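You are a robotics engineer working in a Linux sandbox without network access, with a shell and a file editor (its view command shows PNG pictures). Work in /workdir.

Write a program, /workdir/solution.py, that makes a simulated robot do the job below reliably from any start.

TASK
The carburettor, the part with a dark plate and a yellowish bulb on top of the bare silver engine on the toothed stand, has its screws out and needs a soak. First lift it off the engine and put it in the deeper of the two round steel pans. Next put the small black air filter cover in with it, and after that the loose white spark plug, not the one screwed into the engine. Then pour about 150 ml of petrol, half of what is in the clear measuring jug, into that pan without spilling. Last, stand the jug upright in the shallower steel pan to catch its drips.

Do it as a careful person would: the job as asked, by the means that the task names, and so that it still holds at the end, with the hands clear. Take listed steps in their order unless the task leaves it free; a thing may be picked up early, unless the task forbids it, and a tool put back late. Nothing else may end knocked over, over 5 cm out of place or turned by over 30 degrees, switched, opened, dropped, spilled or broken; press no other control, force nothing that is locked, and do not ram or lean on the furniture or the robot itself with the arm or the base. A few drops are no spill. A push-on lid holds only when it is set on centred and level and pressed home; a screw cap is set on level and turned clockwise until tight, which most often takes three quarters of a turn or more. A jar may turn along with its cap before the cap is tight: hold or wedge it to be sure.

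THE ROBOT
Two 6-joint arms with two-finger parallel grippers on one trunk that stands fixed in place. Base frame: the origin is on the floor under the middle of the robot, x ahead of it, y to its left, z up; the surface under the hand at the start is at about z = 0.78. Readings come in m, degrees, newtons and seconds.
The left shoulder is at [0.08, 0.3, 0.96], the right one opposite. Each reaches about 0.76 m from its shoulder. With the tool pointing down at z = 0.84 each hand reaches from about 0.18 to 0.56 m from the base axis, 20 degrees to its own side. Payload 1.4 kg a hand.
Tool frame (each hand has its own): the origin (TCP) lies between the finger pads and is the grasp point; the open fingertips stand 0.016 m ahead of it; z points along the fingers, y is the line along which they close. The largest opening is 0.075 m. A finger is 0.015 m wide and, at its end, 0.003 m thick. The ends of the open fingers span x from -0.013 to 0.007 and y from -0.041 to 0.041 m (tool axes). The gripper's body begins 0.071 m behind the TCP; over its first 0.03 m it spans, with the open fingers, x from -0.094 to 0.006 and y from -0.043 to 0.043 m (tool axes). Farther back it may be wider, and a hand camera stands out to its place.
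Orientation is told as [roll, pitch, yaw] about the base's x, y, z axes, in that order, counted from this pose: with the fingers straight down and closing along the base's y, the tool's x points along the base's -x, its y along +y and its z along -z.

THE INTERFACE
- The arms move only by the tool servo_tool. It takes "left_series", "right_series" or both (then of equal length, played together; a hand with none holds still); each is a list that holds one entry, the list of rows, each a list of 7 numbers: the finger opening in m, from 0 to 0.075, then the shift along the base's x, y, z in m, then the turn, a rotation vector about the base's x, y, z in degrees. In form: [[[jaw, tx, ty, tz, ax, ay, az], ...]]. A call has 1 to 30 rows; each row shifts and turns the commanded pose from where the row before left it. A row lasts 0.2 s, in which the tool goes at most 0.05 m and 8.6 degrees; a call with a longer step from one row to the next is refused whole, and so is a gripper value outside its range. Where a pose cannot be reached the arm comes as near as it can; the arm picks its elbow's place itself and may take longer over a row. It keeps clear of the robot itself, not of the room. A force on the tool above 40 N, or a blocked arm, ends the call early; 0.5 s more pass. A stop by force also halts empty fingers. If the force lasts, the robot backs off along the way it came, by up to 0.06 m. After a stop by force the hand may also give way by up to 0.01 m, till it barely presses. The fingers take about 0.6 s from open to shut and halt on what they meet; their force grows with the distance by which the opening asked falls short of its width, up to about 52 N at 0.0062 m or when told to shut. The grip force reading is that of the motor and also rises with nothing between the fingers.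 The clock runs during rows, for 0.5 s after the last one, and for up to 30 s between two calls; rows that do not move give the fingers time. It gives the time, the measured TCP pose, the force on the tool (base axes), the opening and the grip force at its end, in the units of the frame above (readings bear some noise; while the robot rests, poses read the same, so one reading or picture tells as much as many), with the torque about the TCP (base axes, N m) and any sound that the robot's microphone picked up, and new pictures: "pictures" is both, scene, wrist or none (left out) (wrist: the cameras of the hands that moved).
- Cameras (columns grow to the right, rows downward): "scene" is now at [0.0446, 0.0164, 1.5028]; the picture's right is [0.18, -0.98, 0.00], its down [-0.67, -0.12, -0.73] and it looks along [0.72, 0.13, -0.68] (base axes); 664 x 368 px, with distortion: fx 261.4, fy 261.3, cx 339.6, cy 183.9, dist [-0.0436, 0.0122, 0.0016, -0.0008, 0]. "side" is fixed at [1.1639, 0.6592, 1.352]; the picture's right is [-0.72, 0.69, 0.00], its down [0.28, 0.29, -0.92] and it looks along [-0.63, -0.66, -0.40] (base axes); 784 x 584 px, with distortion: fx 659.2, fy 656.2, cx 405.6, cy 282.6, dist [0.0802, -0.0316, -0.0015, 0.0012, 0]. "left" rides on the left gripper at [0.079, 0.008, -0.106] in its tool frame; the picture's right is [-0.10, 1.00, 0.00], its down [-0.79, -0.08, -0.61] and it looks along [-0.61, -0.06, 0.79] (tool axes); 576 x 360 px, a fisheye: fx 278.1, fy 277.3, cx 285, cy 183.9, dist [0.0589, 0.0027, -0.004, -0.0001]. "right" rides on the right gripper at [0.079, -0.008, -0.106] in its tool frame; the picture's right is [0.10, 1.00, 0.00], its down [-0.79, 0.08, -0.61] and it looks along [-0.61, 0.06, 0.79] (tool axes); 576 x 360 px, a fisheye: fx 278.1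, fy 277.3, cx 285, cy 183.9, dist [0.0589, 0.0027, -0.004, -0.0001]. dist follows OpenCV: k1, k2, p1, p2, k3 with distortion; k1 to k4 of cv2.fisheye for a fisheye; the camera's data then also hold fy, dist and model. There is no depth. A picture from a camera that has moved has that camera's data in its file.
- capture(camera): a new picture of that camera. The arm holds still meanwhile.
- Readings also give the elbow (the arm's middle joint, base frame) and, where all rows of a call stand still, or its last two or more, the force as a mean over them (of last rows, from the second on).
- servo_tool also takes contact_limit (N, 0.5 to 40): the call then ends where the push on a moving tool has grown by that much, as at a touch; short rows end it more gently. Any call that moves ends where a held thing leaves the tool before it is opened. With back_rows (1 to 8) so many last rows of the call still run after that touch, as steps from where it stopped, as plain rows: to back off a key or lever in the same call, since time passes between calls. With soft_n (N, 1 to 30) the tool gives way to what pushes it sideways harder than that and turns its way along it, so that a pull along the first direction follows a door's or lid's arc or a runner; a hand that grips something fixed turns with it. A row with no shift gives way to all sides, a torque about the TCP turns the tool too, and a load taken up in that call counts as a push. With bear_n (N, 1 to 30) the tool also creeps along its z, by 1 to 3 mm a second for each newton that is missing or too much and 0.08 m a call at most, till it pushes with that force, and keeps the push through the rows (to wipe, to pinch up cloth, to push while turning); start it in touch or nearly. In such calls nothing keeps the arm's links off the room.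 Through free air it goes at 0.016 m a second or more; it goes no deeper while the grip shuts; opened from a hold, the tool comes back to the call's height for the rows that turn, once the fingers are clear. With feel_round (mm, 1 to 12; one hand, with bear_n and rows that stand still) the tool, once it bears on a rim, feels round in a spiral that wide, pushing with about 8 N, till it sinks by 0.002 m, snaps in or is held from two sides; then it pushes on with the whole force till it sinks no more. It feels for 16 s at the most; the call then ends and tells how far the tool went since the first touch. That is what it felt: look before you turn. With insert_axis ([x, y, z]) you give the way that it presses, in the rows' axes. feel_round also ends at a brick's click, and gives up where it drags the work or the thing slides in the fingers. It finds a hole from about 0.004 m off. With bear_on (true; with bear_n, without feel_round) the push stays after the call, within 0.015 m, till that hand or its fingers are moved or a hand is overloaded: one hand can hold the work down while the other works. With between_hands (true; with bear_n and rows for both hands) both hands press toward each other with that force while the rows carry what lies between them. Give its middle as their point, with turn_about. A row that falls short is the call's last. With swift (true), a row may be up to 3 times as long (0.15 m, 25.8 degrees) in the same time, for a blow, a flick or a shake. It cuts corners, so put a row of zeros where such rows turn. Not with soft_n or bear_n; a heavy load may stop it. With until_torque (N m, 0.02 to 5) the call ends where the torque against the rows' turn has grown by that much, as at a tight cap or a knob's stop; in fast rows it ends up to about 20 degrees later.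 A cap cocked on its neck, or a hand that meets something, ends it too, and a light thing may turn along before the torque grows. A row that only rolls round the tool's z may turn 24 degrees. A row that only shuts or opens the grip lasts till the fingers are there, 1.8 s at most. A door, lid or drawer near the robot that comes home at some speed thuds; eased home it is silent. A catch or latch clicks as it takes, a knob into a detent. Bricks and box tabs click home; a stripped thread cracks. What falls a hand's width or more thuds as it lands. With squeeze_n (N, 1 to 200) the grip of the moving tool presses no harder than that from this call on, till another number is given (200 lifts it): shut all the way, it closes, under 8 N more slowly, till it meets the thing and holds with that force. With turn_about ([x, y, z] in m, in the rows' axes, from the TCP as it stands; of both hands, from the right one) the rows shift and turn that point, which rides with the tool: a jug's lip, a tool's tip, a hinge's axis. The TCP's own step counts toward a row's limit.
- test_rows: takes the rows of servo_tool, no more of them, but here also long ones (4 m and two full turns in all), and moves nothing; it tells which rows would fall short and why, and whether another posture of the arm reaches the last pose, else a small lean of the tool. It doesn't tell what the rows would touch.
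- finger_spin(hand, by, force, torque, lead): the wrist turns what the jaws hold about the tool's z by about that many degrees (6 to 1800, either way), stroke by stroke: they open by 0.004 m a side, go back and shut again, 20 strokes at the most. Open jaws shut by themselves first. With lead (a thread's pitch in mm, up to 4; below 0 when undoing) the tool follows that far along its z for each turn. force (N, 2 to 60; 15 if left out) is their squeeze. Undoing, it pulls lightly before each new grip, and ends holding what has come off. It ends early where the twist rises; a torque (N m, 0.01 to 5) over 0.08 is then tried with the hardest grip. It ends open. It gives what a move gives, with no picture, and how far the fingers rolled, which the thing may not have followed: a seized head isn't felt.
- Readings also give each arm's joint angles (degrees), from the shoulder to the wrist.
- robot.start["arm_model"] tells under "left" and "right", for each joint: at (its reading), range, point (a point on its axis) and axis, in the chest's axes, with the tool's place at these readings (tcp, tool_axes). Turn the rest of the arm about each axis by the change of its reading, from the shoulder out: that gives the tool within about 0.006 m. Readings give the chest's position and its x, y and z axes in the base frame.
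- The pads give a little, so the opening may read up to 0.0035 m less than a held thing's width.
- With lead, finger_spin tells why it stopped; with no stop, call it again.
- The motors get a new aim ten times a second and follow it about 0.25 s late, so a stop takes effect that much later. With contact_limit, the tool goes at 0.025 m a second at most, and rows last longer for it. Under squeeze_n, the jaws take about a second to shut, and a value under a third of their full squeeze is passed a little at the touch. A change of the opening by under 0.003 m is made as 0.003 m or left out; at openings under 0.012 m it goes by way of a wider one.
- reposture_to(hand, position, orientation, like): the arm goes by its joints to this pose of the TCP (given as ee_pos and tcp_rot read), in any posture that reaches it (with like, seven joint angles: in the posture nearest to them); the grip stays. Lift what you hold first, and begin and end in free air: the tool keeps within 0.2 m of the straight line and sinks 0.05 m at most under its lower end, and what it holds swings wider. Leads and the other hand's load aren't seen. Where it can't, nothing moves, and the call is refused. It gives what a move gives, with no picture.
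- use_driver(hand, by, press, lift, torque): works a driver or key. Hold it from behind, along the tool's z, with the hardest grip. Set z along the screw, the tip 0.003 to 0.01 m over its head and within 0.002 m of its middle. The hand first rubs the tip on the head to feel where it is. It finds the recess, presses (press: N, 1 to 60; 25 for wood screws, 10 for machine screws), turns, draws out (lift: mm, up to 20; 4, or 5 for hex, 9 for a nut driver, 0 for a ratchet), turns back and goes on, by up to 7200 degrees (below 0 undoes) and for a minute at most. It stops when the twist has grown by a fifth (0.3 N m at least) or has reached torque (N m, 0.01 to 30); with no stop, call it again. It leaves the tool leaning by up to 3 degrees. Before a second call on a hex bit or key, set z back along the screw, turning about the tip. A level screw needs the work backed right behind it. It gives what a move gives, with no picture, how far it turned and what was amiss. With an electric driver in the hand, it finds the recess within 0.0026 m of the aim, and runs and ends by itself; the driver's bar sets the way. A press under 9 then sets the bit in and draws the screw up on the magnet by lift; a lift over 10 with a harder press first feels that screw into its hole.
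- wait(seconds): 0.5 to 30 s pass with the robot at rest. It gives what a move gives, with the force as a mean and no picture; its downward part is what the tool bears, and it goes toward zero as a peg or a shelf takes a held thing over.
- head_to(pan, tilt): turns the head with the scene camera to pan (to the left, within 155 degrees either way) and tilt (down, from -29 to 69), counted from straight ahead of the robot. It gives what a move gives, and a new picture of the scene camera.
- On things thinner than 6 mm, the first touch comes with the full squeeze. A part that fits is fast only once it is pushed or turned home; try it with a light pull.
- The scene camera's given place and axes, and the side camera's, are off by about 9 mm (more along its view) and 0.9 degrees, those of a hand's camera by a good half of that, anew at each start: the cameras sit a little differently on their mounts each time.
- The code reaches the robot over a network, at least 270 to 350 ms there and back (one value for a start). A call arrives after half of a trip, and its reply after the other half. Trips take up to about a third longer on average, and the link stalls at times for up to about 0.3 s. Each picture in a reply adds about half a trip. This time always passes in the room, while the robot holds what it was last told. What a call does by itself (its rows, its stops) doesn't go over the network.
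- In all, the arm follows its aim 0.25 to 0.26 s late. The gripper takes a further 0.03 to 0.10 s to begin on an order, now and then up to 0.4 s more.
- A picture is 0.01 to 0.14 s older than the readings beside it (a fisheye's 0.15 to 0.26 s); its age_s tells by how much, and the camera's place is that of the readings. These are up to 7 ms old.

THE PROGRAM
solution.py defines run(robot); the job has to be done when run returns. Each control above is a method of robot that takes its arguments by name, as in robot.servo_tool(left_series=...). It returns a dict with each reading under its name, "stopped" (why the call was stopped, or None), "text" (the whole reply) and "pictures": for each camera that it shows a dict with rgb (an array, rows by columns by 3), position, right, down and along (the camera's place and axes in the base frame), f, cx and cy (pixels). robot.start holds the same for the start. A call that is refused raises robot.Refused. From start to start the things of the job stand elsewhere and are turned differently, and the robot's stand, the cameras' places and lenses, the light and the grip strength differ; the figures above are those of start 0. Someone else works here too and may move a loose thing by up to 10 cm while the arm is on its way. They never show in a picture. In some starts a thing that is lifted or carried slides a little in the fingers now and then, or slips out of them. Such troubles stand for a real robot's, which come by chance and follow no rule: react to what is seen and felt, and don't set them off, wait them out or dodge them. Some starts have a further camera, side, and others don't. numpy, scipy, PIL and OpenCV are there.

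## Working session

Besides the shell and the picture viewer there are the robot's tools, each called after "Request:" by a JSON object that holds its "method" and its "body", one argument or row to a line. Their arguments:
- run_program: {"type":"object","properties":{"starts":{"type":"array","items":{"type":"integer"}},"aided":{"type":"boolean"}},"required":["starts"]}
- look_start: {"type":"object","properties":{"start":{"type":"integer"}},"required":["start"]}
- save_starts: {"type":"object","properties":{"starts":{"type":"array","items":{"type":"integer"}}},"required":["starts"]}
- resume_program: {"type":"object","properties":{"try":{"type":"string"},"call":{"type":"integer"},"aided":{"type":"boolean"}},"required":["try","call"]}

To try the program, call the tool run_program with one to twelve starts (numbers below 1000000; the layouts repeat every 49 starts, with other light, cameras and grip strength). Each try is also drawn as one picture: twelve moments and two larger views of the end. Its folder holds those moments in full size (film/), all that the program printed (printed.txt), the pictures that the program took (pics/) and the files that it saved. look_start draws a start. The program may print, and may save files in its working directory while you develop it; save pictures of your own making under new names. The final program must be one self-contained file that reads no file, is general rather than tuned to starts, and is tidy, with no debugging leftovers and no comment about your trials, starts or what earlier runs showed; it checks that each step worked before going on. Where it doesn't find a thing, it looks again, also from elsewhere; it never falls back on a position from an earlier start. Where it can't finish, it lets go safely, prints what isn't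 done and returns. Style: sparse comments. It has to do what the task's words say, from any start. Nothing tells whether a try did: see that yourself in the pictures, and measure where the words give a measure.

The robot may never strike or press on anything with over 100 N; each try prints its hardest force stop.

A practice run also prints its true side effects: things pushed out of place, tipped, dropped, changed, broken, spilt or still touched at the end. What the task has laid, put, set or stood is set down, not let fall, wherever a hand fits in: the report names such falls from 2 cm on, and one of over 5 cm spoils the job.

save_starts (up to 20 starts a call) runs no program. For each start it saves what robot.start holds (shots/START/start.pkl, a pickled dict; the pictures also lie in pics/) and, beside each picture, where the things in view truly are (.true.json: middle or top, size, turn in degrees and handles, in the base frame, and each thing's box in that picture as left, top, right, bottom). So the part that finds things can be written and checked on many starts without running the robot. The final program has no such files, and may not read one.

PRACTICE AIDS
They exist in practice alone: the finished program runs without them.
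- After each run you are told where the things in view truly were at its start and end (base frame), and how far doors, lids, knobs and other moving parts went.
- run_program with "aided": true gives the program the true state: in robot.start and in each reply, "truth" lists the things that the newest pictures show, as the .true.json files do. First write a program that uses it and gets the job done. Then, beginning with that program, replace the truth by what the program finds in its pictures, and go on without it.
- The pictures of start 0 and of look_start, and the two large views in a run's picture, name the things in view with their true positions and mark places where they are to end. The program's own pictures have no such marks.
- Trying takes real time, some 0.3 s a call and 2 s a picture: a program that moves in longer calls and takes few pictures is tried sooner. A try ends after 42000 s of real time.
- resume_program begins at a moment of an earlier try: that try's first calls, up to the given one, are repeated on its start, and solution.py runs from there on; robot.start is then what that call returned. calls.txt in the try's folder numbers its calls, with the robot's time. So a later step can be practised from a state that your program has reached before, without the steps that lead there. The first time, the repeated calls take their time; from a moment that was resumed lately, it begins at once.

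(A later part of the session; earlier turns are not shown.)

```bash
cd /workdir; cat src/h_job.py
```

```text
from g_scene import *
POUR_ML = 150.0
# At this tilt the jug holds 150 ml; each degree more or less changes that by so much.
HALF_TILT, ML_PER_DEGREE = 69.5, 15.5
LIP_OUT = 0.053
# The pads lie along the handle's bar, which slopes outwards a little.
HANDLE = pose(rot(Y * math.radians(2.6)) @ tool_axes(90, 66), (0.0945, 0.005, 0.078))
# bearing, distance and height of the tool from the arm's foot; its azimuth, lean and roll
SURVEY = [(25, 0.42, 0.99, 0, 8, 0), (35, 0.47, 0.985, 10, 8, 70), (20, 0.50, 1.03, 0, 28, -10),
          (30, 0.38, 1.0, -25, 12, -70), (45, 0.44, 0.985, -15, 0, 30), (22, 0.40, 1.02, 25, 18, 40),
          (28, 0.42, 0.985, -10, 20, -45), (15, 0.36, 0.99, 0, 35, 0)]


def required(result, reason):
    if result is None:
        raise Trouble(reason)
    return result


class Worker:
    """Moving about, looking for things and picking them up."""

    def __init__(self, robot):
        self.rig = Rig(robot)
        self.cal, self.scene = self.rig.cal, Scene(self.rig)
        self.overview = None

    def reach(self, arm, T, margin=0.025):
        arm.own = np.zeros(6)
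        for margin in (margin, margin, 0.012, 0.006):
            path = self.scene.route(arm, self.cal.joints_for(arm.side, T), margin)
            if path is not None and arm.play(path):
                return True
        return False

    def go(self, arm, T, margin=0.025):
        if arm.holds("jug"):
            self.carry(arm, T)
        elif not self.reach(arm, T, margin):
            raise Trouble("no free way for the arm")

    def carry(self, arm, T):
        """Takes the jug to a pose without tipping it, no higher than it must go."""
        arm.own = np.zeros(6)
        here, options = arm.tool, []
        for rise, aside in itertools.product(np.arange(0, 0.15, 0.02), square(0.06, 0.06)):
            z = max(here[2, 3], T[2, 3]) + rise
            A, B = (pose(P[:3, :3], np.r_[P[:2, 3], z]) for P in (here, T))
            stops = [here, A, shifted(blend(A, B, 0.5), aside), B, T]
            poses = [blend(P, Q, s) for P, Q in (stops[1:3], stops[2:4]) for s in np.linspace(0, 1, 9)]
            options.append((100 * rise + 50 * np.linalg.norm(aside), poses, stops))
        stops = required(self.scene.choose(arm, options, touch=("bench",), room=0.5, least=0.008), "no way for the jug")
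        arm.follow(np.vstack([line(A, B) for A, B in zip(stops, stops[1:])]))

    def withdraw(self, arm, far=0.06, rises=(0, 0.25, 0.5, 0.75, 1)):
        """Draws the hand back, or up, by the way that leaves it most room."""
        here = arm.tool
        paths = [line(here, shifted(here, far * unit(rise * UP - (1 - rise) * here[:3, 2]))) for rise in rises]
        gaps = [self.scene.clearance(arm, self.cal.joints_for(arm.side, path)) for path in paths]
        k = np.argmax([np.minimum(g, 0.004).sum() for g in gaps])
        if gaps[k][0] > -1:
            arm.follow(paths[k][gaps[k] > -1], 0.008)

    @staticmethod
    def parked(arm):
        if arm.load:
            return shifted(arm.load.origin, UP * 0.035)
        out = np.sign(arm.foot[1])
        return pose(tool_axes(60 * out, 10), np.r_[arm.foot[:2], 1.03] + heading(60 * out) * 0.25)

    def park(self, but=None):
        for arm in self.rig.arms:
            if arm is not but and gap(arm.tool, self.parked(arm))[0] > 0.05:
                self.go(arm, self.parked(arm))

    def clear_the_view(self):
        for arm in self.rig.arms:
            start = arm.read
            raised = [pose(rot(-Y * lean) @ start[:3, :3], np.r_[start[:2, 3] - (0.015, 0), max(start[2, 3], 1.01)])
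                      for lean in np.radians(np.arange(0, 40, 2))]
            q = arm.chain.solve(np.array(raised))
            q = q[np.argmax(arm.chain.room(q) > 3)]
            arm.play(np.vstack([np.linspace(arm.q, q, 6)[1:], np.linspace(q, arm.chain.solve(self.parked(arm)), 14)]))

    def survey(self):
        """Calibrates the cameras and arms from above everything but the engine."""
        scene, cal = self.scene, self.cal
        cal.overview = scene.look(*AHEAD)
        scene.note("carb", required(next(iter(scene.guesses("carb", cal.overview)), None), "no engine in sight"))
        scene.things["clutter"] = (np.eye(4), [("box", (0.2, -1, 0), (1.5, 1, BENCH + 0.135))])
        for arm in self.rig.arms:
            out = np.sign(arm.foot[1])
            for swing, far, z, turn, lean, roll in SURVEY:
                options = [(0.3 * aside + 0.2 * more, [T], T) for aside in (0, 12, 25, 40) for more in (0, 7, 14)
                           for way in [out * (swing - 25 + aside)]
                           for T in [pose(tool_axes(way + out * turn, lean + more, out * roll),
                                          np.r_[arm.foot[:2], z] + heading(way) * far)]
                           if scene.distance(T[:3, 3], ("clutter",)) > 0.12]
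                T = scene.choose(arm, options, least=0.035)
                if T is not None:
                    self.go(arm, T, 0.04)
                    cal.shots[arm.side].append(arm.shoot())
            self.go(arm, self.parked(arm), 0.04)
        if min(cal.solve().values()) < 3:
            raise Trouble("the hands' pictures do not match the head's")
        scene.find_edge(cal.overview)
        for name in KINDS:
            for guess in scene.guesses(name, cal.overview)[:1]:
                scene.note(name, guess)
        del scene.things["clutter"]

    def look_at(self, arm, point, far, sides=(-35, 0, 35)):
        """Pictures of a place from several sides."""
        shots = []
        for side in sides:
            options = [(0.2 * abs(lean - 12) + 60 * more + 0.3 * abs(side - turn), [T], T)
                       for lean in range(-4, 62, 8) for more in (0, 0.04, 0.08, 0.14) for turn in {side, side / 2}
                       for T in [aimed(point, far + more, bearing(point - arm.foot) + turn, lean)]]
            T = self.scene.choose(arm, options, least=0.025)
            if T is not None and self.reach(arm, T):
                shots.append(arm.shoot())
        if shots:
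            self.cal.learn(shots)
        return shots

    def nearer_arm(self, point):
        return min(self.rig.arms, key=lambda arm: np.linalg.norm(point - arm.foot))

    def inspect(self, name, guess, arm):
        """The score and pose of a thing, from close pictures of the place where it may be."""
        shape = KINDS[name].shape
        for _ in range(2):
            point, shots = apply(guess, shape.middle), []
            if not any(other.load for other in self.rig.arms):
                looker = arm or self.nearer_arm(point)
                self.park(but=looker)
                shots = self.look_at(looker, point, 0.21 + 0.8 * shape.radius)
            score, guess = self.scene.identify(name, shots, self.overview, guess)
            if score < 0.4 * KINDS[name].sure or np.linalg.norm(apply(guess, shape.middle) - point) < 0.05:
                break
        return score, guess

    def seek(self, name, arm=None):
        """Searches the head's pictures for a thing and checks the likeliest places from close by."""
        scene, sure = self.scene, KINDS[name].sure
        found = []
        for head, count, enough in ((AHEAD, 1, 1), (AHEAD, 3, LIKELY), ((20, 48), 3, LIKELY), ((-20, 48), 3, LIKELY)):
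            self.park()
            self.overview = scene.look(*head)
            for guess in scene.guesses(name, self.overview)[:count]:
                found.append(self.inspect(name, guess, arm))
                if found[-1][0] > sure:
                    break
            score, T = best_of(found)
            if score > enough * sure:
                scene.note(name, T)
                return True
        return False

    def find(self, name, arm=None):
        if not self.seek(name, arm):
            raise Trouble(f"the {KINDS[name].label} is nowhere to be seen")

    def take(self, arm, name, grasp, width, opening, stops=(0.09, 0.045), lift=0.05):
        """Closes in on a thing, looking again on the way, grips it and lifts it. The grasp is in the thing's axes."""
        scene, kind = self.scene, KINDS[name]
        arm.grip(opening)
        self.go(arm, back(scene.where(name) @ grasp, stops[0]), 0.02)
        for far in stops:
            T = back(scene.where(name) @ grasp, far)
            arm.slide(T)
            arm.settle(T)
            if scene.track(name, arm.sight(), scene.look()):
                raise Trouble(f"the {kind.label} has been moved")
        if name in PARTS:
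            scene.before[name] = self.overview
        self.close_on(arm, scene.where(name) @ grasp, width)
        H = inv(arm.tool) @ scene.where(name)
        H[1, 3] -= apply(H, grasp[:3, 3])[1]
        arm.load = Load(name, kind.shape.skin(kind.shape.radius / 4), H, arm.tool)
        scene.things[name] = (scene.where(name), [])
        arm.slide(shifted(arm.tool, UP * lift), 0.008)

    def close_on(self, arm, T, width):
        """Shuts the fingers at a pose. Where their tips catch on something wider, they take hold farther back."""
        opening = arm.jaw
        for retreat in (0, 0.004, 0.008):
            if retreat:
                arm.grip(opening)
            arm.slide(back(T, 0.028), 0.006)
            arm.settle(back(T, 0.028), 0.008)
            if arm.arrive(back(T, retreat), 0.006) > 0.007:
                raise Trouble("the fingers have met something on their way")
            arm.grip(0)
            self.rig.call("wait", seconds=0.6)
            if arm.width < width + 0.005:
                break
        if arm.empty or abs(arm.width - width) > 0.014:
            raise Trouble("the fingers have no proper hold")

    def check_hold(self, arm, shots):
        """Updates the held thing's pose. Tells whether it has slid. The fingers hide too much of the plug."""
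        shape, old, H = KINDS[arm.load.name].shape, arm.held, arm.load.pose
        if shape is JUG:
            H = in_hand(shape, shots, H, roll=0)
            H = pose(rot(Z * (HANDLE[2, 1] - H[1, 2]) / H[0, 2])) @ H
        elif shape is not PLUG:
            H = in_hand(shape, shots, H)
        arm.load = arm.load._replace(pose=H)
        return np.linalg.norm(arm.held - old, axis=1).mean() > 0.005

    def lower_into(self, arm, pan, plan, hover, short=0.012):
        """Takes the held thing over a pan, checks that neither has shifted, and lowers it. Tells whether it is down."""
        scene = self.scene
        if pan in scene.lost:
            self.find(pan)
        for _ in range(5):
            P = plan(arm) @ arm.load.pose
            offset = P[:3, 3] - scene.where(pan)[:3, 3]
            above = shifted(P, UP * hover) @ inv(arm.load.pose)
            self.go(arm, above)
            arm.settle(above)
            shot = arm.sight()
            if not (self.check_hold(arm, [shot]) | scene.track(pan, shot, scene.look())):
                break
        else:
            raise Trouble("things keep shifting")
        T = pose(P[:3, :3], scene.where(pan)[:3, 3] + offset) @ inv(arm.load.pose)
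        arm.slide(shifted(T, UP * hover), 0.008)
        arm.slide(shifted(T, UP * hover / 2), 0.008)
        arm.settle(shifted(T, UP * hover / 2), 0.008)
        if arm.arrive(T, 0.004) > short:
            arm.slide(shifted(arm.tool, UP * hover), 0.008)
            return False
        return True

    def release(self, arm, opening):
        self.scene.note(arm.load.name, arm.tool @ arm.load.pose)
        arm.grip(opening)

    def recover(self):
        """Opens hands that have lost their load, and backs the hands away from what they are near."""
        scene = self.scene
        self.rig.call("wait", seconds=1.5)
        for arm in self.rig.arms:
            if arm.load and arm.empty:
                scene.note(arm.load.name, scene.lowered(arm.tool @ arm.load.pose, arm.load.points))
                arm.load = None
            if not arm.load and arm.jaw == 0:
                arm.grip(arm.width + 0.016)
            if arm.holds("jug"):
                self.right_the_jug(arm)
            elif gap(arm.tool, self.parked(arm))[0] > 0.05:
                self.withdraw(arm)

    def right_the_jug(self, arm):
        P = arm.tool @ arm.load.pose
        R = rot(np.cross(P[:3, 2], UP) / np.sinc(math.acos(min(P[2, 2], 1)) / np.pi)) @ P[:3, :3]
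        upright = pose(R, np.r_[P[:2, 3], max(P[2, 3], BENCH + (0.08 if P[2, 2] < 0.99 else 0.03))])
        arm.follow(line(P, upright) @ inv(arm.load.pose))


class Job(Worker):
    """The steps of the task. Each can be begun again after trouble."""

    def __init__(self, robot):
        super().__init__(robot)
        self.full = self.left_over = self.steepest = None

    def pinch_for(self, arm, name):
        """A grasp of a part as it lies, and its pinch; it leans as the arm will have to over the deep pan."""
        scene, kind = self.scene, KINDS[name]
        P, tin = scene.where(name), scene.where("tin")[:3, 3]
        leans = np.arange(40 if name == "carb" else 30, 56, 5)
        q = self.cal.joints_for(arm.side, [pose(tool_axes(bearing(tin - arm.foot), a), tin + UP * 0.06) for a in leans])
        wanted = leans[np.minimum(arm.chain.room(q), 20 if name == "carb" else 30).argmax()]
        tips = oblong(-0.002, -kind.opening / 2, 0.007, kind.opening / 2, 0.016)
        floor = scene.ground(name, P)[2] + 0.0045
        options = []
        for pinch, sign, roll, yaw in itertools.product(kind.pinches, (1, -1), (0, -5, 5, -10, 10),
                                                        (0, -10, 10, -20, 20, -32, 32, -45, 45)):
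            axes = facing(sign * P[:3, :3] @ pinch.axis)
            axes = rot_z(yaw) @ rot(axes[:, 0] * math.radians(roll)) @ axes[:, [1, 2, 0]]
            pitched = axes @ turns(Y, np.radians(range(0, 360, 5)))
            contacts = apply(P, pinch.point + np.outer((-0.5, 0.5), pinch.axis) * pinch.width)
            for R in pitched[pitched[:, 2, 2] < -0.55]:
                T = pose(R, apply(P, pinch.point) - R @ (0.002, 0, 0.003))
                rise = max(0, floor - apply(T, tips)[:, 2].min())
                T = shifted(T, UP * rise)
                if rise < 0.012 and apply(inv(T), contacts)[:, 2].max() < 0.0135:
                    extra = math.degrees(math.atan2(-R[2, 0], -R[2, 2])) - wanted
                    total = (pinch.cost + 200 * rise + (0.8 if name == "carb" or extra < -8 else 0.25) * abs(extra)
                             + (2 if name == "cover" else 0.5) * abs(roll) + 10 * abs(R[2, 1])
                             + (0.04 * yaw ** 2 if name == "carb" else 0.4 * abs(yaw)))
                    options.append((total, [back(T, d) for d in (0, 0.02, 0.05, 0.09)] + [shifted(T, UP * 0.05)],
                                    (inv(P) @ T, pinch)))
        return scene.choose(arm, options, kind.opening, touch=("bench",) + PARTS + ("engine",) * (name == "carb"))

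    def berth(self, arm):
        """The tool's pose that sets the held part down low and steady in the deep pan."""
        scene, name, H = self.scene, arm.load.name, arm.load.pose
< truncated lines 302-304 >
...plug" else 3.2)
        tops = ndimage.grey_dilation(scene.relief(tin, half, cell), footprint=spare)
        fingers = thinned(np.vstack([filled(part) for part in finger_outline(self.slack(arm))[:2]]), 0.006)
        centre = apply(H, (-0.006, 0.008, 0.02) if name == "carb" else kind.shape.middle)
        points = np.vstack([apply(H, kind.shape.skin(0.007)), fingers]) - centre
        carb = scene.where("carb")
        spots = square(0.063 if name == "plug" else 0.03, 0.003)[:, :2]
        aim = tin if name == "carb" else apply(carb, (0.006, -0.002 if carb[2, 2] > 0.9 else 0.012, 0.02))
        astray = 500 * np.linalg.norm(spots + tin[:2] - aim[:2], axis=1) * (name != "plug")
        astray[np.linalg.norm(spots, axis=1) > 0.063] = 1000
        tips = (0, -8, 8, -18, 18) if name == "carb" else (0, -12, 12, -25, 25, -40, 40)
        tries = [(np.hypot(x, y), rot_z(yaw) @ rot(np.radians((x, y, 0))) @ rest[:3, :3])
                 for rest in kind.rests for yaw in range(0, 360, 10 if name == "carb" else 20)
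                 for x, y in itertools.product(tips if rest is kind.rests[0] or rest is kind.rests[-1] else [0], repeat=2)]
        q = self.cal.joints_for(arm.side, [pose(M @ H[:3, :3].T, tin + UP * 0.05) for _, M in tries])
        options = []
        for (tip, M), room in zip(tries, arm.chain.room(q)):
            R = M @ H[:3, :3].T
            if room < 3 or R[2, 2] > -0.5:
                continue
            turned = points @ R.T
            cells = np.clip(np.round((turned[:, :2] + spots[:, None] + half) / cell).astype(int), 0, len(tops) - 1)
            heights = (tops[cells[..., 0], cells[..., 1]] - turned[:, 2]).max(1) + 0.002
            costs = 1000 * (heights - BENCH) + astray
            if name == "carb":
                costs += tip + 30 * (M[2, 2] < 0.8) + 0.15 * abs(wrap(bearing(M[:, 1]) + 80))
            elif name == "cover":
                costs += 0.6 * tip + 10 * abs(M[:, 0] @ carb[:3, 1])
            for k in np.argsort(costs)[:2]:
                T = pose(R, np.r_[tin[:2] + spots[k], heights[k]] - R @ centre)
                options.append((costs[k], [T, shifted(T, UP * 0.07)], T))
        return required(scene.choose(arm, options, self.slack(arm), touch=("bench", "tin") + PARTS),
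                        "no way to reach into the deep pan")

    @staticmethod
    def slack(arm):
        return min(JAW, 1.15 * arm.width + 0.004)

    def transfer(self, name):
        scene, kind = self.scene, KINDS[name]
        arm = next((arm for arm in self.rig.arms if arm.load), None)
        if arm is None:
            if name in scene.before:
                self.find("tin", self.rig.left)
            seen = self.seek(name)
            if scene.in_tin(name) and name in scene.before:
                return
            if not seen:
                raise Trouble(f"the {kind.label} is nowhere to be seen")
            arm = self.nearer_arm(scene.middle(name))
            grasp, pinch = required(self.pinch_for(arm, name), f"no way to grip the {kind.label}")
            self.take(arm, name, grasp, pinch.width, kind.opening)
            # The pads turn the part square to themselves.
            axis = arm.load.pose[:3, :3] @ pinch.axis
            arm.load = arm.load._replace(pose=pose(rot(np.cross(axis, Y) * np.sign(axis[1]))) @ arm.load.pose)
            self.check_hold(arm, [arm.shoot()])
        if not any(self.lower_into(arm, "tin", self.berth, 0.07, short) for short in (0.012, 0.03)):
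            raise Trouble("something is in the way over the deep pan")
        self.release(arm, self.slack(arm))
        self.withdraw(arm, 0.07, rises=[1])
        if not self.lies_in_tin(arm, name):
            raise Trouble(f"the {kind.label} has not stayed in the deep pan")

    def lies_in_tin(self, arm, name):
        """Looks how a part has come to rest. Down in its gap, little shows of the plug."""
        scene, kind = self.scene, KINDS[name]
        shots = self.look_at(arm, scene.middle(name), 0.22, (-25, 25))
        views = shots or [scene.look()]
        score, T = fit(kind.shape, views, scene.where(name), 0.008, 15, blocked=scene.hiding(name), floor=BENCH)
        if name == "plug" and score > 0.3 * kind.sure:
            return True
        if score < 0.9 * kind.sure:
            score, T = best_of([(score + 0.02, T), scene.identify(name, shots, scene.look(), scene.where(name))])
        if score > LIKELY * kind.sure:
            scene.note(name, T)
        else:
            self.seek(name)
        return scene.in_tin(name)

    def handle_room(self, arm, P):
        """Degrees of joint room for taking a jug at this pose by its handle, or 0."""
        T = P @ HANDLE
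        q = self.cal.joints_for(arm.side, [T, back(T, 0.08), shifted(T, UP * 0.08)])
        room = arm.chain.room(q).min()
        return room if room > 8 and self.scene.clearance(arm, q, 0.03, ("jug",)).min() > 0.01 else 0

    def turn_jug(self, arm):
        """Takes the jug by its rim and turns it, just off the bench, so that its handle comes within reach."""
        P, angles = self.scene.where("jug"), np.arange(-240, 241, 10)
        for shift in sorted(square(0.1, 0.05), key=np.linalg.norm):
            rooms = np.array([self.handle_room(arm, shifted(P, shift) @ pose(rot_z(a))) for a in angles])
            rooms = ndimage.minimum_filter1d(rooms, 3)
            if rooms.any() and P[0, 3] + shift[0] > min(self.scene.edge + 0.05, P[0, 3] - 0.001):
                break
        else:
            raise Trouble("the jug's handle is out of reach")
        options = []
        for angle, room in zip(angles, rooms):
            path = np.array([shifted(P, s * shift + UP * 0.016) @ pose(rot_z(s * angle)) for s in np.linspace(0, 1, 10)])
            cost = np.abs(angles[rooms > 0] - angle).min() + 0.03 * abs(angle) - 0.3 * min(room, 30)
            for at, sign, flip, lean in itertools.product((50, 70, 90, 110, 130), (1, -1), (90, -90), (0, 10, 20, 30)):
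                grasp = pose(rot(heading(sign * at + 90) * math.radians(5)) @ tool_axes(sign * at + flip, lean),
                             heading(sign * at) * 0.058 + UP * 0.137)
                poses = path @ grasp
                options.append((cost + 0.1 * lean, [back(poses[0], 0.06), *poses, back(poses[-1], 0.06)],
                                (grasp, inv(poses[0]) @ poses)))
        grasp, moves = required(self.scene.choose(arm, options, 0.036, touch=("jug",)), "no way to turn the jug")
        self.take(arm, "jug", grasp, 0.005, 0.036, stops=(0.07, 0.045), lift=0.018)
        path = shifted(arm.load.origin, UP * 0.016) @ moves
        arm.follow(np.vstack([line(A, B) for A, B in zip(path, path[1:])]))
        arm.settle(path[-1], 0.01)
        self.set_down(arm, shifted(path[-1], -UP * 0.016))

    def set_down(self, arm, T):
        arm.arrive(T, 0.004)
        self.release(arm, arm.width + 0.018)
        self.withdraw(arm)

    def hold_jug(self):
        """Makes sure that the right hand has the jug by its handle."""
        arm = self.rig.right
        if arm.load and gap(inv(arm.load.pose), HANDLE)[0] > 0.05:
            self.put_back(arm)
        for _ in range(4):
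            if arm.load:
                return arm
            self.find("jug", arm)
            if self.handle_room(arm, self.scene.where("jug")):
                self.take(arm, "jug", HANDLE, 0.0095, 0.03, stops=(0.08, 0.045), lift=0.035)
                self.check_hold(arm, [arm.shoot()])
            else:
                self.turn_jug(arm)
        raise Trouble("the jug's handle does not come within reach")

    def tilted(self, azimuth, tilts):
        """Poses of the jug with its lip towards the deep pan, as low as the pan and what is in it allow."""
        skin, tin = JUG.skin(0.008), self.scene.where("tin")[:3, 3]
        poses = []
        for tilt in tilts:
            R, early = rot_z(azimuth + 180) @ rot(-Y * math.radians(tilt)), max(0, 1 - tilt / 45)
            P = pose(R, tin + UP * 0.22 - heading(azimuth) * (LIP_OUT + 0.035 * early) - R @ SPOUT)
            poses.append(self.scene.lowered(P, skin, 0.012 + 0.008 * early, ("engine", "trunk")))
        return np.array(poses)

    def pouring_side(self, arm):
        """The way to pour so that the petrol falls into a gap and not onto the parts."""
        tin, cell = self.scene.where("tin")[:3, 3], 0.002
        tops = ndimage.gaussian_filter(self.scene.relief(tin, 0.06, cell), 4)
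        options = []
        for azimuth in range(60, 181, 10):
            i, j = np.round((0.06 - heading(azimuth)[:2] * (LIP_OUT - 0.01)) / cell).astype(int)
            options.append((0.05 * abs(azimuth - 120) + 500 * (tops[i, j] - BENCH),
                            self.tilted(azimuth, (0, 20, 40, 60, 78)) @ inv(arm.load.pose), azimuth))
        return required(self.scene.choose(arm, options, touch=("bench", "tin") + PARTS), "no way to pour")

    def gauge(self, arm, azimuth, tilts):
        """Reads the volume in the jug from its surface at a few tilts."""
        shots = []
        for tilt in tilts:
            self.tilt_to(arm, azimuth, tilt)
            self.rig.call("wait", seconds=0.5)
            shots.append(arm.shoot())
        self.check_hold(arm, shots)
        volumes = [volume for score, volume in (petrol_in(shot, arm.load.pose) for shot in shots) if score > 0.2]
        volumes = [volume for volume in volumes if abs(volume - np.median(volumes)) < 14]
        return required(np.mean(volumes) if len(volumes) > 1 else None, "the petrol's level does not show")

    @staticmethod
    def tilt_of(arm):
        P = arm.tool @ arm.load.pose
        return math.degrees(math.atan2(P[2, 0], P[2, 2]))

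    def tilt_to(self, arm, azimuth, tilt, step=0.012, turn=3.0):
        start = self.tilt_of(arm)
        poses = self.tilted(azimuth, np.linspace(start, tilt, int(abs(tilt - start) / 3) + 2)[1:]) @ inv(arm.load.pose)
        arm.follow(poses, step, turn)
        return poses[-1]

    def pour(self):
        scene = self.scene
        if not self.rig.right.load:
            self.find("dish", self.rig.right)
            self.find("tin", self.rig.right)
        elif "tin" in scene.lost:
            self.find("tin")
        arm = self.hold_jug()
        azimuth = self.pouring_side(arm)
        self.go(arm, self.tilted(azimuth, [0])[0] @ inv(arm.load.pose))
        if scene.track("tin", arm.shoot(), scene.look()):
            raise Trouble("the deep pan has been moved")
        volume = self.gauge(arm, azimuth, (20, 30, 40))
        self.full = self.full or volume
        wanted = self.full - (POUR_ML + self.full / 2) / 2
        for _ in range(4):
            if volume < wanted + 14:
                break
            self.steepest = (HALF_TILT + (POUR_ML - wanted) / ML_PER_DEGREE if self.steepest is None
                             else self.steepest + min(0.9 * (volume - wanted) / ML_PER_DEGREE, 3))
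            arm.settle(self.tilt_to(arm, azimuth, 50))
            shot = arm.shoot()
            if scene.track("tin", shot, scene.look()):
                raise Trouble("the deep pan has been moved")
            self.check_hold(arm, [shot])
            arm.settle(self.tilt_to(arm, azimuth, 53 + max(0, 300 - volume) / 16), 0.012)
            self.tilt_to(arm, azimuth, self.steepest - 2, 0.002, 0.3)
            self.tilt_to(arm, azimuth, self.steepest, 0.001, 0.25)
            self.rig.call("wait", seconds=2.5)
            volume = self.gauge(arm, azimuth, (45, 35, 25))
        self.tilt_to(arm, azimuth, 0)
        self.left_over = volume
        if volume > wanted + 25:
            raise Trouble("too little has come out")

    def dish_pose(self, arm):
        """The tool's pose that stands the jug in the shallow pan; a far pan is reached with the jug leaning a little."""
        dish, H = self.scene.where("dish")[:3, 3], arm.load.pose
        away, now = unit((dish - arm.foot) * (1, 1, 0)), bearing((arm.tool @ H)[:3, 0])
        options = []
        for yaw, lean, short in itertools.product(range(-120, 121, 5), np.radians((0, 4, 8, 12, 15)), (0, 0.006, 0.012)):
            T = pose(rot(np.cross(away, UP) * lean) @ rot_z(now + yaw),
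                     dish + UP * (0.015 + 0.047 * math.sin(lean)) - away * short) @ inv(H)
            options.append((60 * lean + 600 * short + 0.02 * abs(yaw), [T, shifted(T, UP * 0.045), back(T, 0.04)], T))
        return required(self.scene.choose(arm, options, touch=("bench", "dish"), room=1),
                        "the shallow pan is out of reach")

    def jug_in_dish(self, arm):
        scene = self.scene
        dish = scene.where("dish")
        shots = self.look_at(arm, apply(dish, UP * 0.07), 0.3, (-20, 20))
        self.park()
        views = shots + [scene.look(*AHEAD)]
        score, P = fit(JUG, views, scene.where("jug"), 0.008, (8, 8, 10), blocked=scene.hiding("jug"))
        scene.note("jug", P)
        return score > 0.5 * KINDS["jug"].sure and np.hypot(*(P - dish)[:2, 3]) < 0.03 and P[2, 2] > 0.985

    def stand_jug(self):
        arm = self.hold_jug()
        if not self.lower_into(arm, "dish", self.dish_pose, 0.045):
            raise Trouble("something is in the way over the shallow pan")
        self.release(arm, 0.026)
        P = self.scene.where("jug")
        self.scene.note("jug", pose(rot_z(bearing(P[:3, 0])), self.scene.ground("jug", P)))
        self.withdraw(arm, 0.045)
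        if not self.jug_in_dish(arm):
            raise Trouble("the jug does not stand upright in the shallow pan")

    def put_back(self, arm):
        self.go(arm, self.parked(arm))
        self.set_down(arm, arm.load.origin)

    def attempt(self, step, tries):
        """Gives what went wrong last, or None."""
        reason = None
        for _ in range(tries):
            try:
                if reason:
                    self.recover()
                step()
                return None
            except Trouble as trouble:
                reason = str(trouble)
                print(f"Trouble: {reason}")
        return reason

    def finish(self):
        for arm in self.rig.arms:
            if arm.load:
                self.put_back(arm)
        self.park()


def run(robot):
    job = Job(robot)
    steps = [("raise the hands", job.clear_the_view, 2),
             ("look the bench over", job.survey, 2),
             ("find the deep pan", lambda: job.find("tin", job.rig.left), 2),
             *((f"put the {KINDS[name].label} in the deep pan", lambda name=name: job.transfer(name), 6)
               for name in PARTS),
             ("pour the petrol", job.pour, 5),
             ("stand the jug in the shallow pan", job.stand_jug, 4)]
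    for k, (_, step, tries) in enumerate(steps):
        reason = job.attempt(step, tries)
        if reason:
            print(f"Not done ({reason}): " + "; ".join(text for text, _, _ in steps[k:]))
            job.attempt(job.recover, 1)
            break
    else:
        print(f"Done; poured about {job.full - job.left_over:.0f} of {job.full:.0f} ml.")
    job.attempt(job.finish, 3)
```

```bash
cd /workdir; cat src/f_things.py src/g_scene.py; sed -n 298,306p src/h_job.py
```

```text
from e_fit import *
PLAIN, DARK = {EDGE: 1}, {EDGE: 0.7, LIGHT: -0.7}
PLATE = np.array([(-0.0387, -0.033), (-0.036, -0.039), (-0.030, -0.0415), (0.014, -0.0415), (0.020, -0.039),
                  (0.0225, -0.033), (0.0225, 0.0315), (0.020, 0.0385), (0.014, 0.0415), (0.002, 0.0415),
                  (-0.008, 0.0375), (-0.033, 0.0143), (-0.0387, 0.0043)])
FLANGE = np.array([(0.0165, -0.0424), (0.0205, -0.0374), (0.028, 0), (0.0312, 0.0407), (-0.0312, 0.0407),
                   (-0.028, 0), (-0.0205, -0.0374), (-0.0165, -0.0424)])


def oblong(x0, y0, x1, y1, z):
    return loop([(x0, y0), (x1, y0), (x1, y1), (x0, y1)], z)


CARB = Shape([(("prism", PLATE, (0.0286, 0.037)), {EDGE: 1, LIGHT: -0.3}),
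              (("box", (-0.0135, -0.0066, 0), (0.032, 0.032, 0.029)), {LIGHT: -0.4}),
              (("rod", (0.0315, 0.015, 0.0165), (0.0365, 0.015, 0.0165), 0.0084), {WARM: 2.5}),
              (("rod", (-0.012, -0.048, 0.024), (-0.012, -0.048, 0.0277), 0.0061), {WARM: 2.5}),
              (("box", (0.005, 0.03, 0.006), (0.036, 0.048, 0.024)), {})],
             [(loop(PLATE, 0.037), {EDGE: 0.5}), (ring(0.0052, 0.0364, (0.0053, 0.0153)), {LIGHT: -1.5}),
              (oblong(-0.0155, -0.0365, -0.004, -0.0295, 0.0364), {LIGHT: 1}),
              (oblong(0.003, -0.0325, 0.0135, -0.0265, 0.0364), {LIGHT: 1})])
BULB = Shape([(("rod", (0, 0, 0), (0, 0, 0.001), 0.0084), {WARM: 1, LIGHT: 0.5})])
BULB_AT, KNOB_AT, SEAT = np.array([0.035, 0.015, 0.0165]), np.array([-0.012, -0.048, 0.026]), 0.251
CARB_TINTS = [(BULB_AT, 0.0084, (0.115, 0.37)), (KNOB_AT, 0.0065, (0.345, 0.57))]
ON_ENGINE = pose(p=(-0.010, -0.003, SEAT))
ENGINE = Shape([(("rod", heading(a) * 0.07 + UP * 0.12, heading(a) * 0.102 + UP * 0.005, 0.0055), DARK)
                for a in (11, 101, 191, 281)]
               + [(("drum", 0.094, (0.127, 0.133)), {}),
                  (("box", (-0.071, -0.091, 0.14), (0.048, 0.069, 0.243)), {}),
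                  (("box", (-0.055, -0.063, 0.14), (0.04, -0.025, 0.266)), {}),
                  (("rod", (0.006, 0.057, 0.19), (0.006, 0.097, 0.19), 0.012), {}),
                  (("rod", (-0.031, 0.067, 0.238), (-0.108, 0.028, 0.228), 0.008), {}),
                  (("rod", (-0.108, 0.028, 0.228), (-0.154, -0.028, 0.164), 0.008), {})],
               [(ring(0.0885, 0.1335), {EDGE: 1, LIGHT: 1})])
COVER = Shape([(("prism", FLANGE, (0, 0.0136)), DARK),
               (("box", (-0.017, -0.027, 0.0106), (0.017, 0.0372, 0.0266)), DARK)],
              [(ring(0.005, 0.0285, (0, -0.0185)), {EDGE: 1.2, LIGHT: -1.2})])
PLUG = Shape([(("drum", 0.0018, (-0.024, -0.013)), {EDGE: 0.5}),
              (("drum", 0.0054, (-0.015, 0.004)), {EDGE: 0.7, LIGHT: 0.8}),
              (("drum", 0.0096, (0.0025, 0.014)), {EDGE: 0.6}),
              (("drum", 0.0068, (0.012, 0.0222)), {EDGE: 0.5, LIGHT: -0.7})])
TIN = Shape([(("wall", (0.0735, 0.003), (0.080, 0.054), 0.003), {}), (("drum", 0.072, (0, 0.004)), {})],
            [(ring(0.0828, 0.0572), PLAIN), (ring(0.0772, 0.0565), {EDGE: 0.5, LIGHT: -0.5}),
             (ring(0.0703, 0.0045), {EDGE: 0.3, LIGHT: 0.7})])
DISH = Shape([(("wall", (0.0655, 0.012), (0.0715, 0.039), 0.002), {EDGE: 0.5}), (("drum", 0.06, (0, 0.013)), {})],
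             [(ring(0.0724, 0.0408), {EDGE: 1, LIGHT: -0.3}), (ring(0.0635, 0.0135), {EDGE: 0.4})])
SCALE_ML = np.arange(9) * 125.0
SCALE_Z = np.array([0.0018, 0.0195, 0.0362, 0.0522, 0.0674, 0.082, 0.096, 0.1093, 0.1222])
SPOUT = np.array([-0.0695, 0, 0.145])
AROUND = np.arange(0, 361, 6)


def jug_wall(degrees, z):
    a, z = np.broadcast_arrays(np.radians(degrees), z)
    r = 0.0481 + 0.079 * z
    return np.stack([r * np.cos(a), r * np.sin(a), z], -1)


def jug_shape():
    rim = jug_wall(AROUND, 0.145) * (0.99, 0.99, 1) - np.outer(np.exp(-((AROUND - 180) / 17) ** 2), (0.01, 0, 0))
    lines = [(rim, PLAIN), (ring(0.0492, 0.005), {EDGE: 0.8})]
    for k, z in enumerate(SCALE_Z[1:]):
        lines.append((jug_wall((-112, -107, -96 if k % 2 else -103), z), {RED: 1.3}))
        lines += [(jug_wall((-93, -85, -67 if k == 7 else -76), z + dz), {RED: 1.3}) for dz in (-0.002, 0.002) if k % 2]
    hook = [(0.0932, 0, 0.0355), (0.0964, 0, 0.12), (0.088, 0, 0.1315), (0.06, 0, 0.135)]
    return Shape([(("wall", (0.0475, 0.001), (0.0588, 0.1445), 0.001), {EDGE: 0.8})]
                 + [(("rod", a, b, np.array([0.005, 0.0095, 0.005])), {EDGE: 1.2}) for a, b in zip(hook, hook[1:])],
                 lines, clear=True)


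JUG = jug_shape()


def petrol_surfaces(up, volumes):
    """Where the surface meets the jug's wall at each volume (ml), with up given in the jug's axes."""
    r, a, ml = np.meshgrid(np.sqrt((np.arange(12) + 0.5) / 12), AROUND[1:], np.arange(2.5, 1240, 5))
    drops = jug_wall(a, np.interp(ml, np.r_[SCALE_ML, 1240], np.r_[SCALE_Z, 0.144]))
    drops[..., :2] *= r[..., None]
    low, high = (jug_wall(AROUND, z) * (0.972, 0.972, 1) for z in (SCALE_Z[0], 0.144))
    for level in np.quantile(drops @ up, np.divide(volumes, 1240)):
        share = (level - low @ up) / ((high - low) @ up)
        yield Shape([(JUG.solids[0], {})], [((low + (high - low) * share[:, None])[share > 0], PLAIN)], clear=True)


def resting_poses(shape, centre):
    """The ways in which a shape with this centre of mass can lie, the most upright first."""
    planes = ConvexHull(shape.hull).equations
    heights = -planes @ np.r_[centre, 1]
    feet = centre + planes[:, :3] * heights[:, None]
    stable = (feet @ planes[:, :3].T + planes[:, 3]).max(1) < 0.003
    rests = []
    for k in np.argsort(heights):
        up = -planes[k, :3]
        if stable[k] and all(up @ T[2, :3] < 0.94 for T in rests):
            R = np.eye(3) if up[2] > 0.999 else facing(up).T
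            rests.append(pose(R, np.r_[-(R @ shape.middle)[:2], -planes[k, 3]]))
    return sorted(rests, key=lambda T: -T[2, 2])


Kind = namedtuple("Kind", "label shape sure yaws rests pinches opening", defaults=([np.eye(4)], (), JAW))
Pinch = namedtuple("Pinch", "cost point axis width")
X, Y, Z = np.eye(3)
KINDS = {
    "carb": Kind("carburettor", CARB, 0.27, range(0, 360, 12), resting_poses(CARB, (0.003, 0.005, 0.022)),
                 [Pinch(0, (-0.008, -0.0255, 0.0365), X, 0.059), Pinch(6, (-0.005, 0.013, 0.016), Y, 0.038),
                  Pinch(6, (0.006, 0.012, 0.0185), Z, 0.035), Pinch(12, (-0.01, -0.024, 0.033), Z, 0.008)]),
    "cover": Kind("air filter cover", COVER, 0.36, range(0, 360, 12), resting_poses(COVER, (0, 0.003, 0.011)),
                  [Pinch(0, (0, 0.005, 0.008), X, 0.06), Pinch(3, (0, -0.012, 0.008), X, 0.057),
                   Pinch(15, (0, 0.005, 0.0295), X, 0.034), Pinch(6, (0, 0.003, 0.0133), Z, 0.026)]),
    "plug": Kind("spark plug", PLUG, 0.29, range(0, 360, 15), [pose(rot(Y * np.pi / 2), UP * 0.0096)],
                 [Pinch(0, (0, 0, 0.007), heading(a), 0.019) for a in (90, 60, 120)], 0.04),
    "tin": Kind("deep pan", TIN, 0.28, [0]),
    "dish": Kind("shallow pan", DISH, 0.24, [0]),
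    "jug": Kind("measuring jug", JUG, 0.22, range(0, 360, 6))}
from f_things import *
PARTS = ("carb", "cover", "plug")
TILES = np.stack(np.meshgrid(np.arange(0.3, 0.9, 0.16), np.arange(-0.56, 0.6, 0.16), BENCH), -1).reshape(-1, 3)
AHEAD = (0, 52)
LIKELY = 0.7


def best_of(found):
    return max(found, key=lambda f: f[0], default=(0.0, None))


def lying(kind, ground, rests, every=1):
    return [pose(rot_z(yaw), ground) @ rest for rest in rests for yaw in kind.yaws[::every]]


def scan(shape, view, poses, step):
    """The best match on each tile of the bench."""
    return [found for tile in TILES
            for found in search(shape, [view], [shifted(T, tile) for T in poses], square(0.08, step), step)]


def tinted_poses(tints, possible):
    """Sets of poses that put a thing's two tinted spots where the pictures show such spots."""
    around = Rotation.random(4000, random_state=0).apply(UP)
    found = []
    for (a, first), (b, second) in itertools.permutations(tints, 2):
        for score, place in first.places(possible):
            others = place + around * np.linalg.norm(b - a)
            votes = second.votes(others).sum(0) * possible(others)
            ways = [(score + votes[k], pose(facing(around[k]), place)) for k in np.argsort(-votes)[:60]]
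            found += [(total, [A @ pose(rot_z(spin)) @ inv(pose(facing(b - a), a)) for spin in range(0, 360, 12)])
                      for total, A in distinct(ways, 4, angle=12)]
    return [poses for _, poses in sorted(found, key=lambda f: -f[0])[:6]]


def in_hand(shape, shots, H, roll=3):
    """A held thing's pose in the tool's axes. It is taken to have slid only where that fits clearly better."""
    views, pads = [shot.from_tool() for shot in shots], np.zeros(3)
    score, kept = fit(shape, views, H, (0.003, 0.002, 0.003), (3, 3, roll), pads)
    tries = search(shape, views, [pose(rot(Y * a)) @ H for a in np.radians(np.arange(-28, 29, 7))],
                   square(0.024, 0.002)[:, [0, 2, 1]], 0.003, keep=3)
    better, slid = best_of(fit(shape, views, T, (0.005, 0.002, 0.005), (3, 8, roll), pads) for _, T in tries)
    return slid if better > score + 0.08 else kept


def petrol_in(shot, H):
    """How well the surface shows in the held jug, and the volume (ml) under it."""
    patch, up = Patch(shot.from_tool(), apply(H, JUG.middle), JUG.radius + 0.015), shot.tool[2, :3]
    volumes = np.arange(40, 460, 8)
    volume = volumes[np.argmax([patch.scorer(surface, H, 0.003)[0](H[None])[0]
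                                for surface in petrol_surfaces(up @ H[:3, :3], volumes)])]

    def state(x):
        """Rows hold the jug's turn and shift, the error of the vertical and the change of the volume."""
        poses = moved(H, np.zeros(3), x)
        return poses, np.einsum("ni,nij->nj", up + np.cross(x[:, 6:9], up), poses[:, :3, :3])

    def rater(near, slack, jug_weight=1.5):
        (P,), (was,) = state(near[None])
        jug, surface = (patch.scorer(shape, P, slack)[0] for shape in (JUG, *petrol_surfaces(was, [volume + near[9]])))

        def rate(x):
            poses, ups = state(x)
            shear = np.tile(np.eye(4), (len(x), 1, 1))
            shear[:, 2, :2] = was[:2] / was[2] - ups[:, :2] / ups[:, 2:]
            shear[:, 2, 3] = (x[:, 9] - near[9]) * SCALE_Z[4] / SCALE_ML[4]
            return jug_weight * jug(poses) + surface(poses @ shear)

        return rate

    best = climb(rater, np.r_[np.radians([2] * 3), [0.002] * 3, np.radians([1] * 3), 25], rounds=8)[1]
    return rater(best, 0.001, 0)(best[None])[0], volume + best[9]


class Scene(World):
    """Finds the things in pictures and keeps track of where they are."""

    def __init__(self, rig):
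        super().__init__()
        self.rig = rig
        self.before, self.lost = {}, set()

    def where(self, name):
        return self.things[name][0]

    def middle(self, name):
        return apply(self.where(name), KINDS[name].shape.middle)

    def in_tin(self, name):
        offset = self.middle(name) - self.where("tin")[:3, 3]
        return np.hypot(*offset[:2]) < 0.072 and offset[2] < 0.085

    def note(self, name, T):
        if name == "tin" and name in self.things:
            for part in [part for part in PARTS if part in self.things and self.in_tin(part)]:
                self.note(part, shifted(self.where(part), T[:3, 3] - self.where(name)[:3, 3]))
        if name == "carb" and name not in self.before:
            stand = pose(rot_z(bearing(T[:3, 0])), np.r_[T[:2, 3], BENCH + SEAT]) @ inv(ON_ENGINE)
            self.things["engine"] = (stand, ENGINE.solids)
        self.things[name] = (T, KINDS[name].shape.solids)
        self.lost.discard(name)

    def hiding(self, *names):
        return lambda points: self.distance(points, (*names, "bench", "trunk", "jug")) + 0.002

    def look(self, pan=None, tilt=None):
        """A picture from the head, with the arms masked."""
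        rig = self.rig
        reply = rig.call("capture", camera="scene") if pan is None else rig.call("head_to", pan=pan, tilt=tilt)
        view = rig.cal.place(View(reply["pictures"]["scene"]))
        for arm in rig.arms:
            centres, radii = arm_balls(arm, arm.q[None])
            view.hide(centres[0, radii > 0], radii[radii > 0])
        return view

    def find_edge(self, view):
        xs = np.arange(0.19, 0.45, 0.004)
        grid = np.stack(np.meshgrid(xs, np.linspace(-0.5, 0.5, 60), BENCH), -1)[:, :, 0]
        grey = np.log(sample(view.rgb, view.project(grid)).mean(2) + 12)
        self.edge = xs[1 + np.median(grey[:, 2:] - grey[:, :-2], 0).argmax()]

    def on_engine(self, view):
        """Likely poses of the carburettor: a yellow bulb within reach, with the plate and the stand that go with it."""
        bulbs = [f for f in scan(BULB, view, [pose(p=UP * (SEAT + BULB_AT[2]))], 0.003)
                 if min(np.hypot(*(f[1][:2, 3] - arm.foot[:2])) for arm in self.rig.arms) < 0.62]
        for bulb, B in distinct(bulbs, 4):
            turned = [B @ pose(rot_z(yaw)) @ pose(p=-BULB_AT) for yaw in range(0, 360, 8)]
            for plate, T in search(CARB, [view], turned, square(0.004, 0.002), 0.003, keep=3):
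                stands = [T @ pose(rot_z(yaw)) @ inv(ON_ENGINE) for yaw in (-6, 0, 6)]
                yield bulb / 2 + plate + best_of(search(ENGINE, [view], stands, square(0.008, 0.002), 0.004))[0], T

    def changes(self, name, view):
        """The head's picture, masked to what looks different since a thing was picked up."""
        before = self.before[name]
        px = before.project(view.eye + view.rays(np.dstack(np.meshgrid(np.arange(view.w), np.arange(view.h)))))
        now, then = (blurred(np.log(rgb + np.float32(14)), 0.8) for rgb in (view.rgb, sample(before.rgb, px)))
        now -= np.median(now - then, (0, 1))
        near = np.ones((3, 3), np.uint8)
        change = np.maximum(now - cv2.dilate(then, near), cv2.erode(then, near) - now).max(2)
        change *= before.inside(px) * view.clear() * sample(before.clear(), px)
        fresh = copy.copy(view)
        fresh.mask = cv2.dilate(cv2.medianBlur(np.uint8(change > 0.1), 3), near, iterations=3)
        return fresh

    def grounds_in(self, name, view):
        """Places at which a thing would lie in the part of a picture that counts."""
        points = square(0.68, 0.034) + (0, 0, BENCH + (0.32 if name == "carb" else 0.08))
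        points = points[points[:, 0] > self.edge - 0.02]
        for _ in range(20):
            points[:, 2] -= np.maximum(self.distance(points, (name, "trunk", "jug")), 0)
        points = thinned(np.vstack([points, points * (1, 1, 0) + UP * BENCH]), 0.01)
        px = view.project(points + UP * 0.01)
        share = view.inside(px) * sample(blurred(np.float32(view.clear()), 5), px)
        return [T[:3, 3] for _, T in distinct([(s, pose(p=p)) for s, p in zip(share, points) if s > 0.1], 24, 0.04)]

    def guesses(self, name, view):
        """Poses at which the head's picture may show a thing, the likeliest first."""
        kind = KINDS[name]
        if name in self.before:
            fresh = self.changes(name, view)
            found = [f for ground in self.grounds_in(name, fresh) for f in
                     search(kind.shape, [fresh], lying(kind, ground, kind.rests, 2), square(0.032, 0.004), 0.004)]
            found.append((0.12, self.where(name)))
        elif name == "carb":
            found = self.on_engine(view)
        else:
            poses = lying(kind, np.zeros(3), kind.rests[:1], max(1, len(kind.yaws) // 15))
            found = [(score + 0.2 * in_sight(self.hiding(*KINDS), apply(T, [kind.shape.middle]), view.eye, 0.5)[0], T)
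                     for score, T in scan(kind.shape, view, poses, 0.004)]
        found = [(score - self.doubt(name, T), T) for score, T in found if T[0, 3] < 0.92 and abs(T[1, 3]) < 0.68]
        return [T for _, T in distinct(found, 3, 0.07, 360)]

    def doubt(self, name, T):
        """What speaks against a place: it is far from where the thing was, or another thing is there."""
        far = {other: np.linalg.norm(self.middle(other) - apply(T, KINDS[name].shape.middle))
               for other in KINDS if other in self.things}
        return min(0.1, 0.5 * far.pop(name, 0)) + 0.1 * any(d < 0.02 for d in far.values())

    @staticmethod
    def ground(name, T):
        shape = KINDS[name].shape
        centre = apply(T, shape.middle) if name in PARTS else T[:3, 3]
        return np.r_[centre[:2], max(apply(T, shape.hull)[:, 2].min(), BENCH)]

    def identify(self, name, shots, head, guess):
        """The score and pose of the best match near a guess. What has been handled may lie any way up, or lean."""
        kind, ground, handled = KINDS[name], self.ground(name, guess), name in self.before
        views, raised = shots if len(shots) > 1 else shots + [head], ground[2] > BENCH + 0.003
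        refit = functools.partial(fit, kind.shape, views, blocked=self.hiding(name), floor=BENCH - 0.001)
        height = functools.partial(self.distance, skip=(name, "trunk"))
        shifts = np.vstack([square(0.03, 0.003) + UP * z for z in ((-0.016, -0.008, 0, 0.008, 0.016)
                                                                    if raised and handled else (0,))])
        tries = search(kind.shape, views, lying(kind, ground, kind.rests if handled else kind.rests[:1]),
                       shifts, 0.004, keep=6 if handled else 3)
        found = [refit(T, (0.005, 0.005, 0.004 if raised else 0.0005), (0.5, 0.5, 8)) for _, T in tries]
        tints = [(at, Tint(shots + [head], *spot)) for at, *spot in CARB_TINTS if name == "carb"]
        if handled:
            tries += distinct([f for poses in tinted_poses(tints, lambda p: (p[:, 2] > BENCH) & (height(p) < 0.09))
                               for f in search(kind.shape, views, poses, np.zeros((1, 3)), 0.004, 2)], 4, 0.01, 20)
            found += [(score - 0.02, U) for score, U in (refit(T, 0.006, 12) for _, T in tries)]

        def credit(T):
            colour = sum(0.1 * tint.votes(apply(T, [at])).sum() - 0.09 for at, tint in tints)
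            return min(colour, 0.1) - 8 * max(0, height(apply(T, kind.shape.skin(0.007))).min() - 0.006)

        return best_of((score + credit(T), T) for score, T in found)

    def track(self, name, shot, head):
        """Updates a thing's pose from a hand's and the head's picture. Tells whether it has been moved."""
        kind, T, hiding = KINDS[name], self.where(name), self.hiding(name)
        views, spread = [shot, head], ((0.004, 0.004, 0.001), (0.3, 0.3, 3))
        here = fit(kind.shape, views, T, *spread, blocked=hiding)[0]
        tries = [f for tile in square(0.076, 0.076)
                 for f in search(kind.shape, views, [shifted(T, tile)], square(0.04, 0.004), 0.004)]
        there, other = best_of(fit(kind.shape, views, U, *spread, blocked=hiding) for _, U in distinct(tries, 2))
        if there > max(1.6 * here, LIKELY * kind.sure) and gap(T, other)[0] > 0.012:
            self.note(name, other)
            return True
        if here < 0.4 * kind.sure:
            self.lost.add(name)
            raise Trouble(f"the {kind.label} is not where it was")
        score, T = fit(kind.shape, [shot], T, *spread, blocked=hiding)
        if score > LIKELY * kind.sure and name != "plug" and not self.rig.right.holds("jug"):
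            self.note(name, T)
        return False

    def berth(self, arm):
        """The tool's pose that sets the held part down low and steady in the deep pan."""
        scene, name, H = self.scene, arm.load.name, arm.load.pose
        kind, tin = KINDS[name], scene.where("tin")[:3, 3]
        cell, half = 0.002, 0.14
        spare = np.hypot(*np.mgrid[-3:4, -3:4]) < (1.6 if name == "plug" else 3.2)
        tops = ndimage.grey_dilation(scene.relief(tin, half, cell), footprint=spare)
        fingers = thinned(np.vstack([filled(part) for part in finger_outline(self.slack(arm))[:2]]), 0.006)
```

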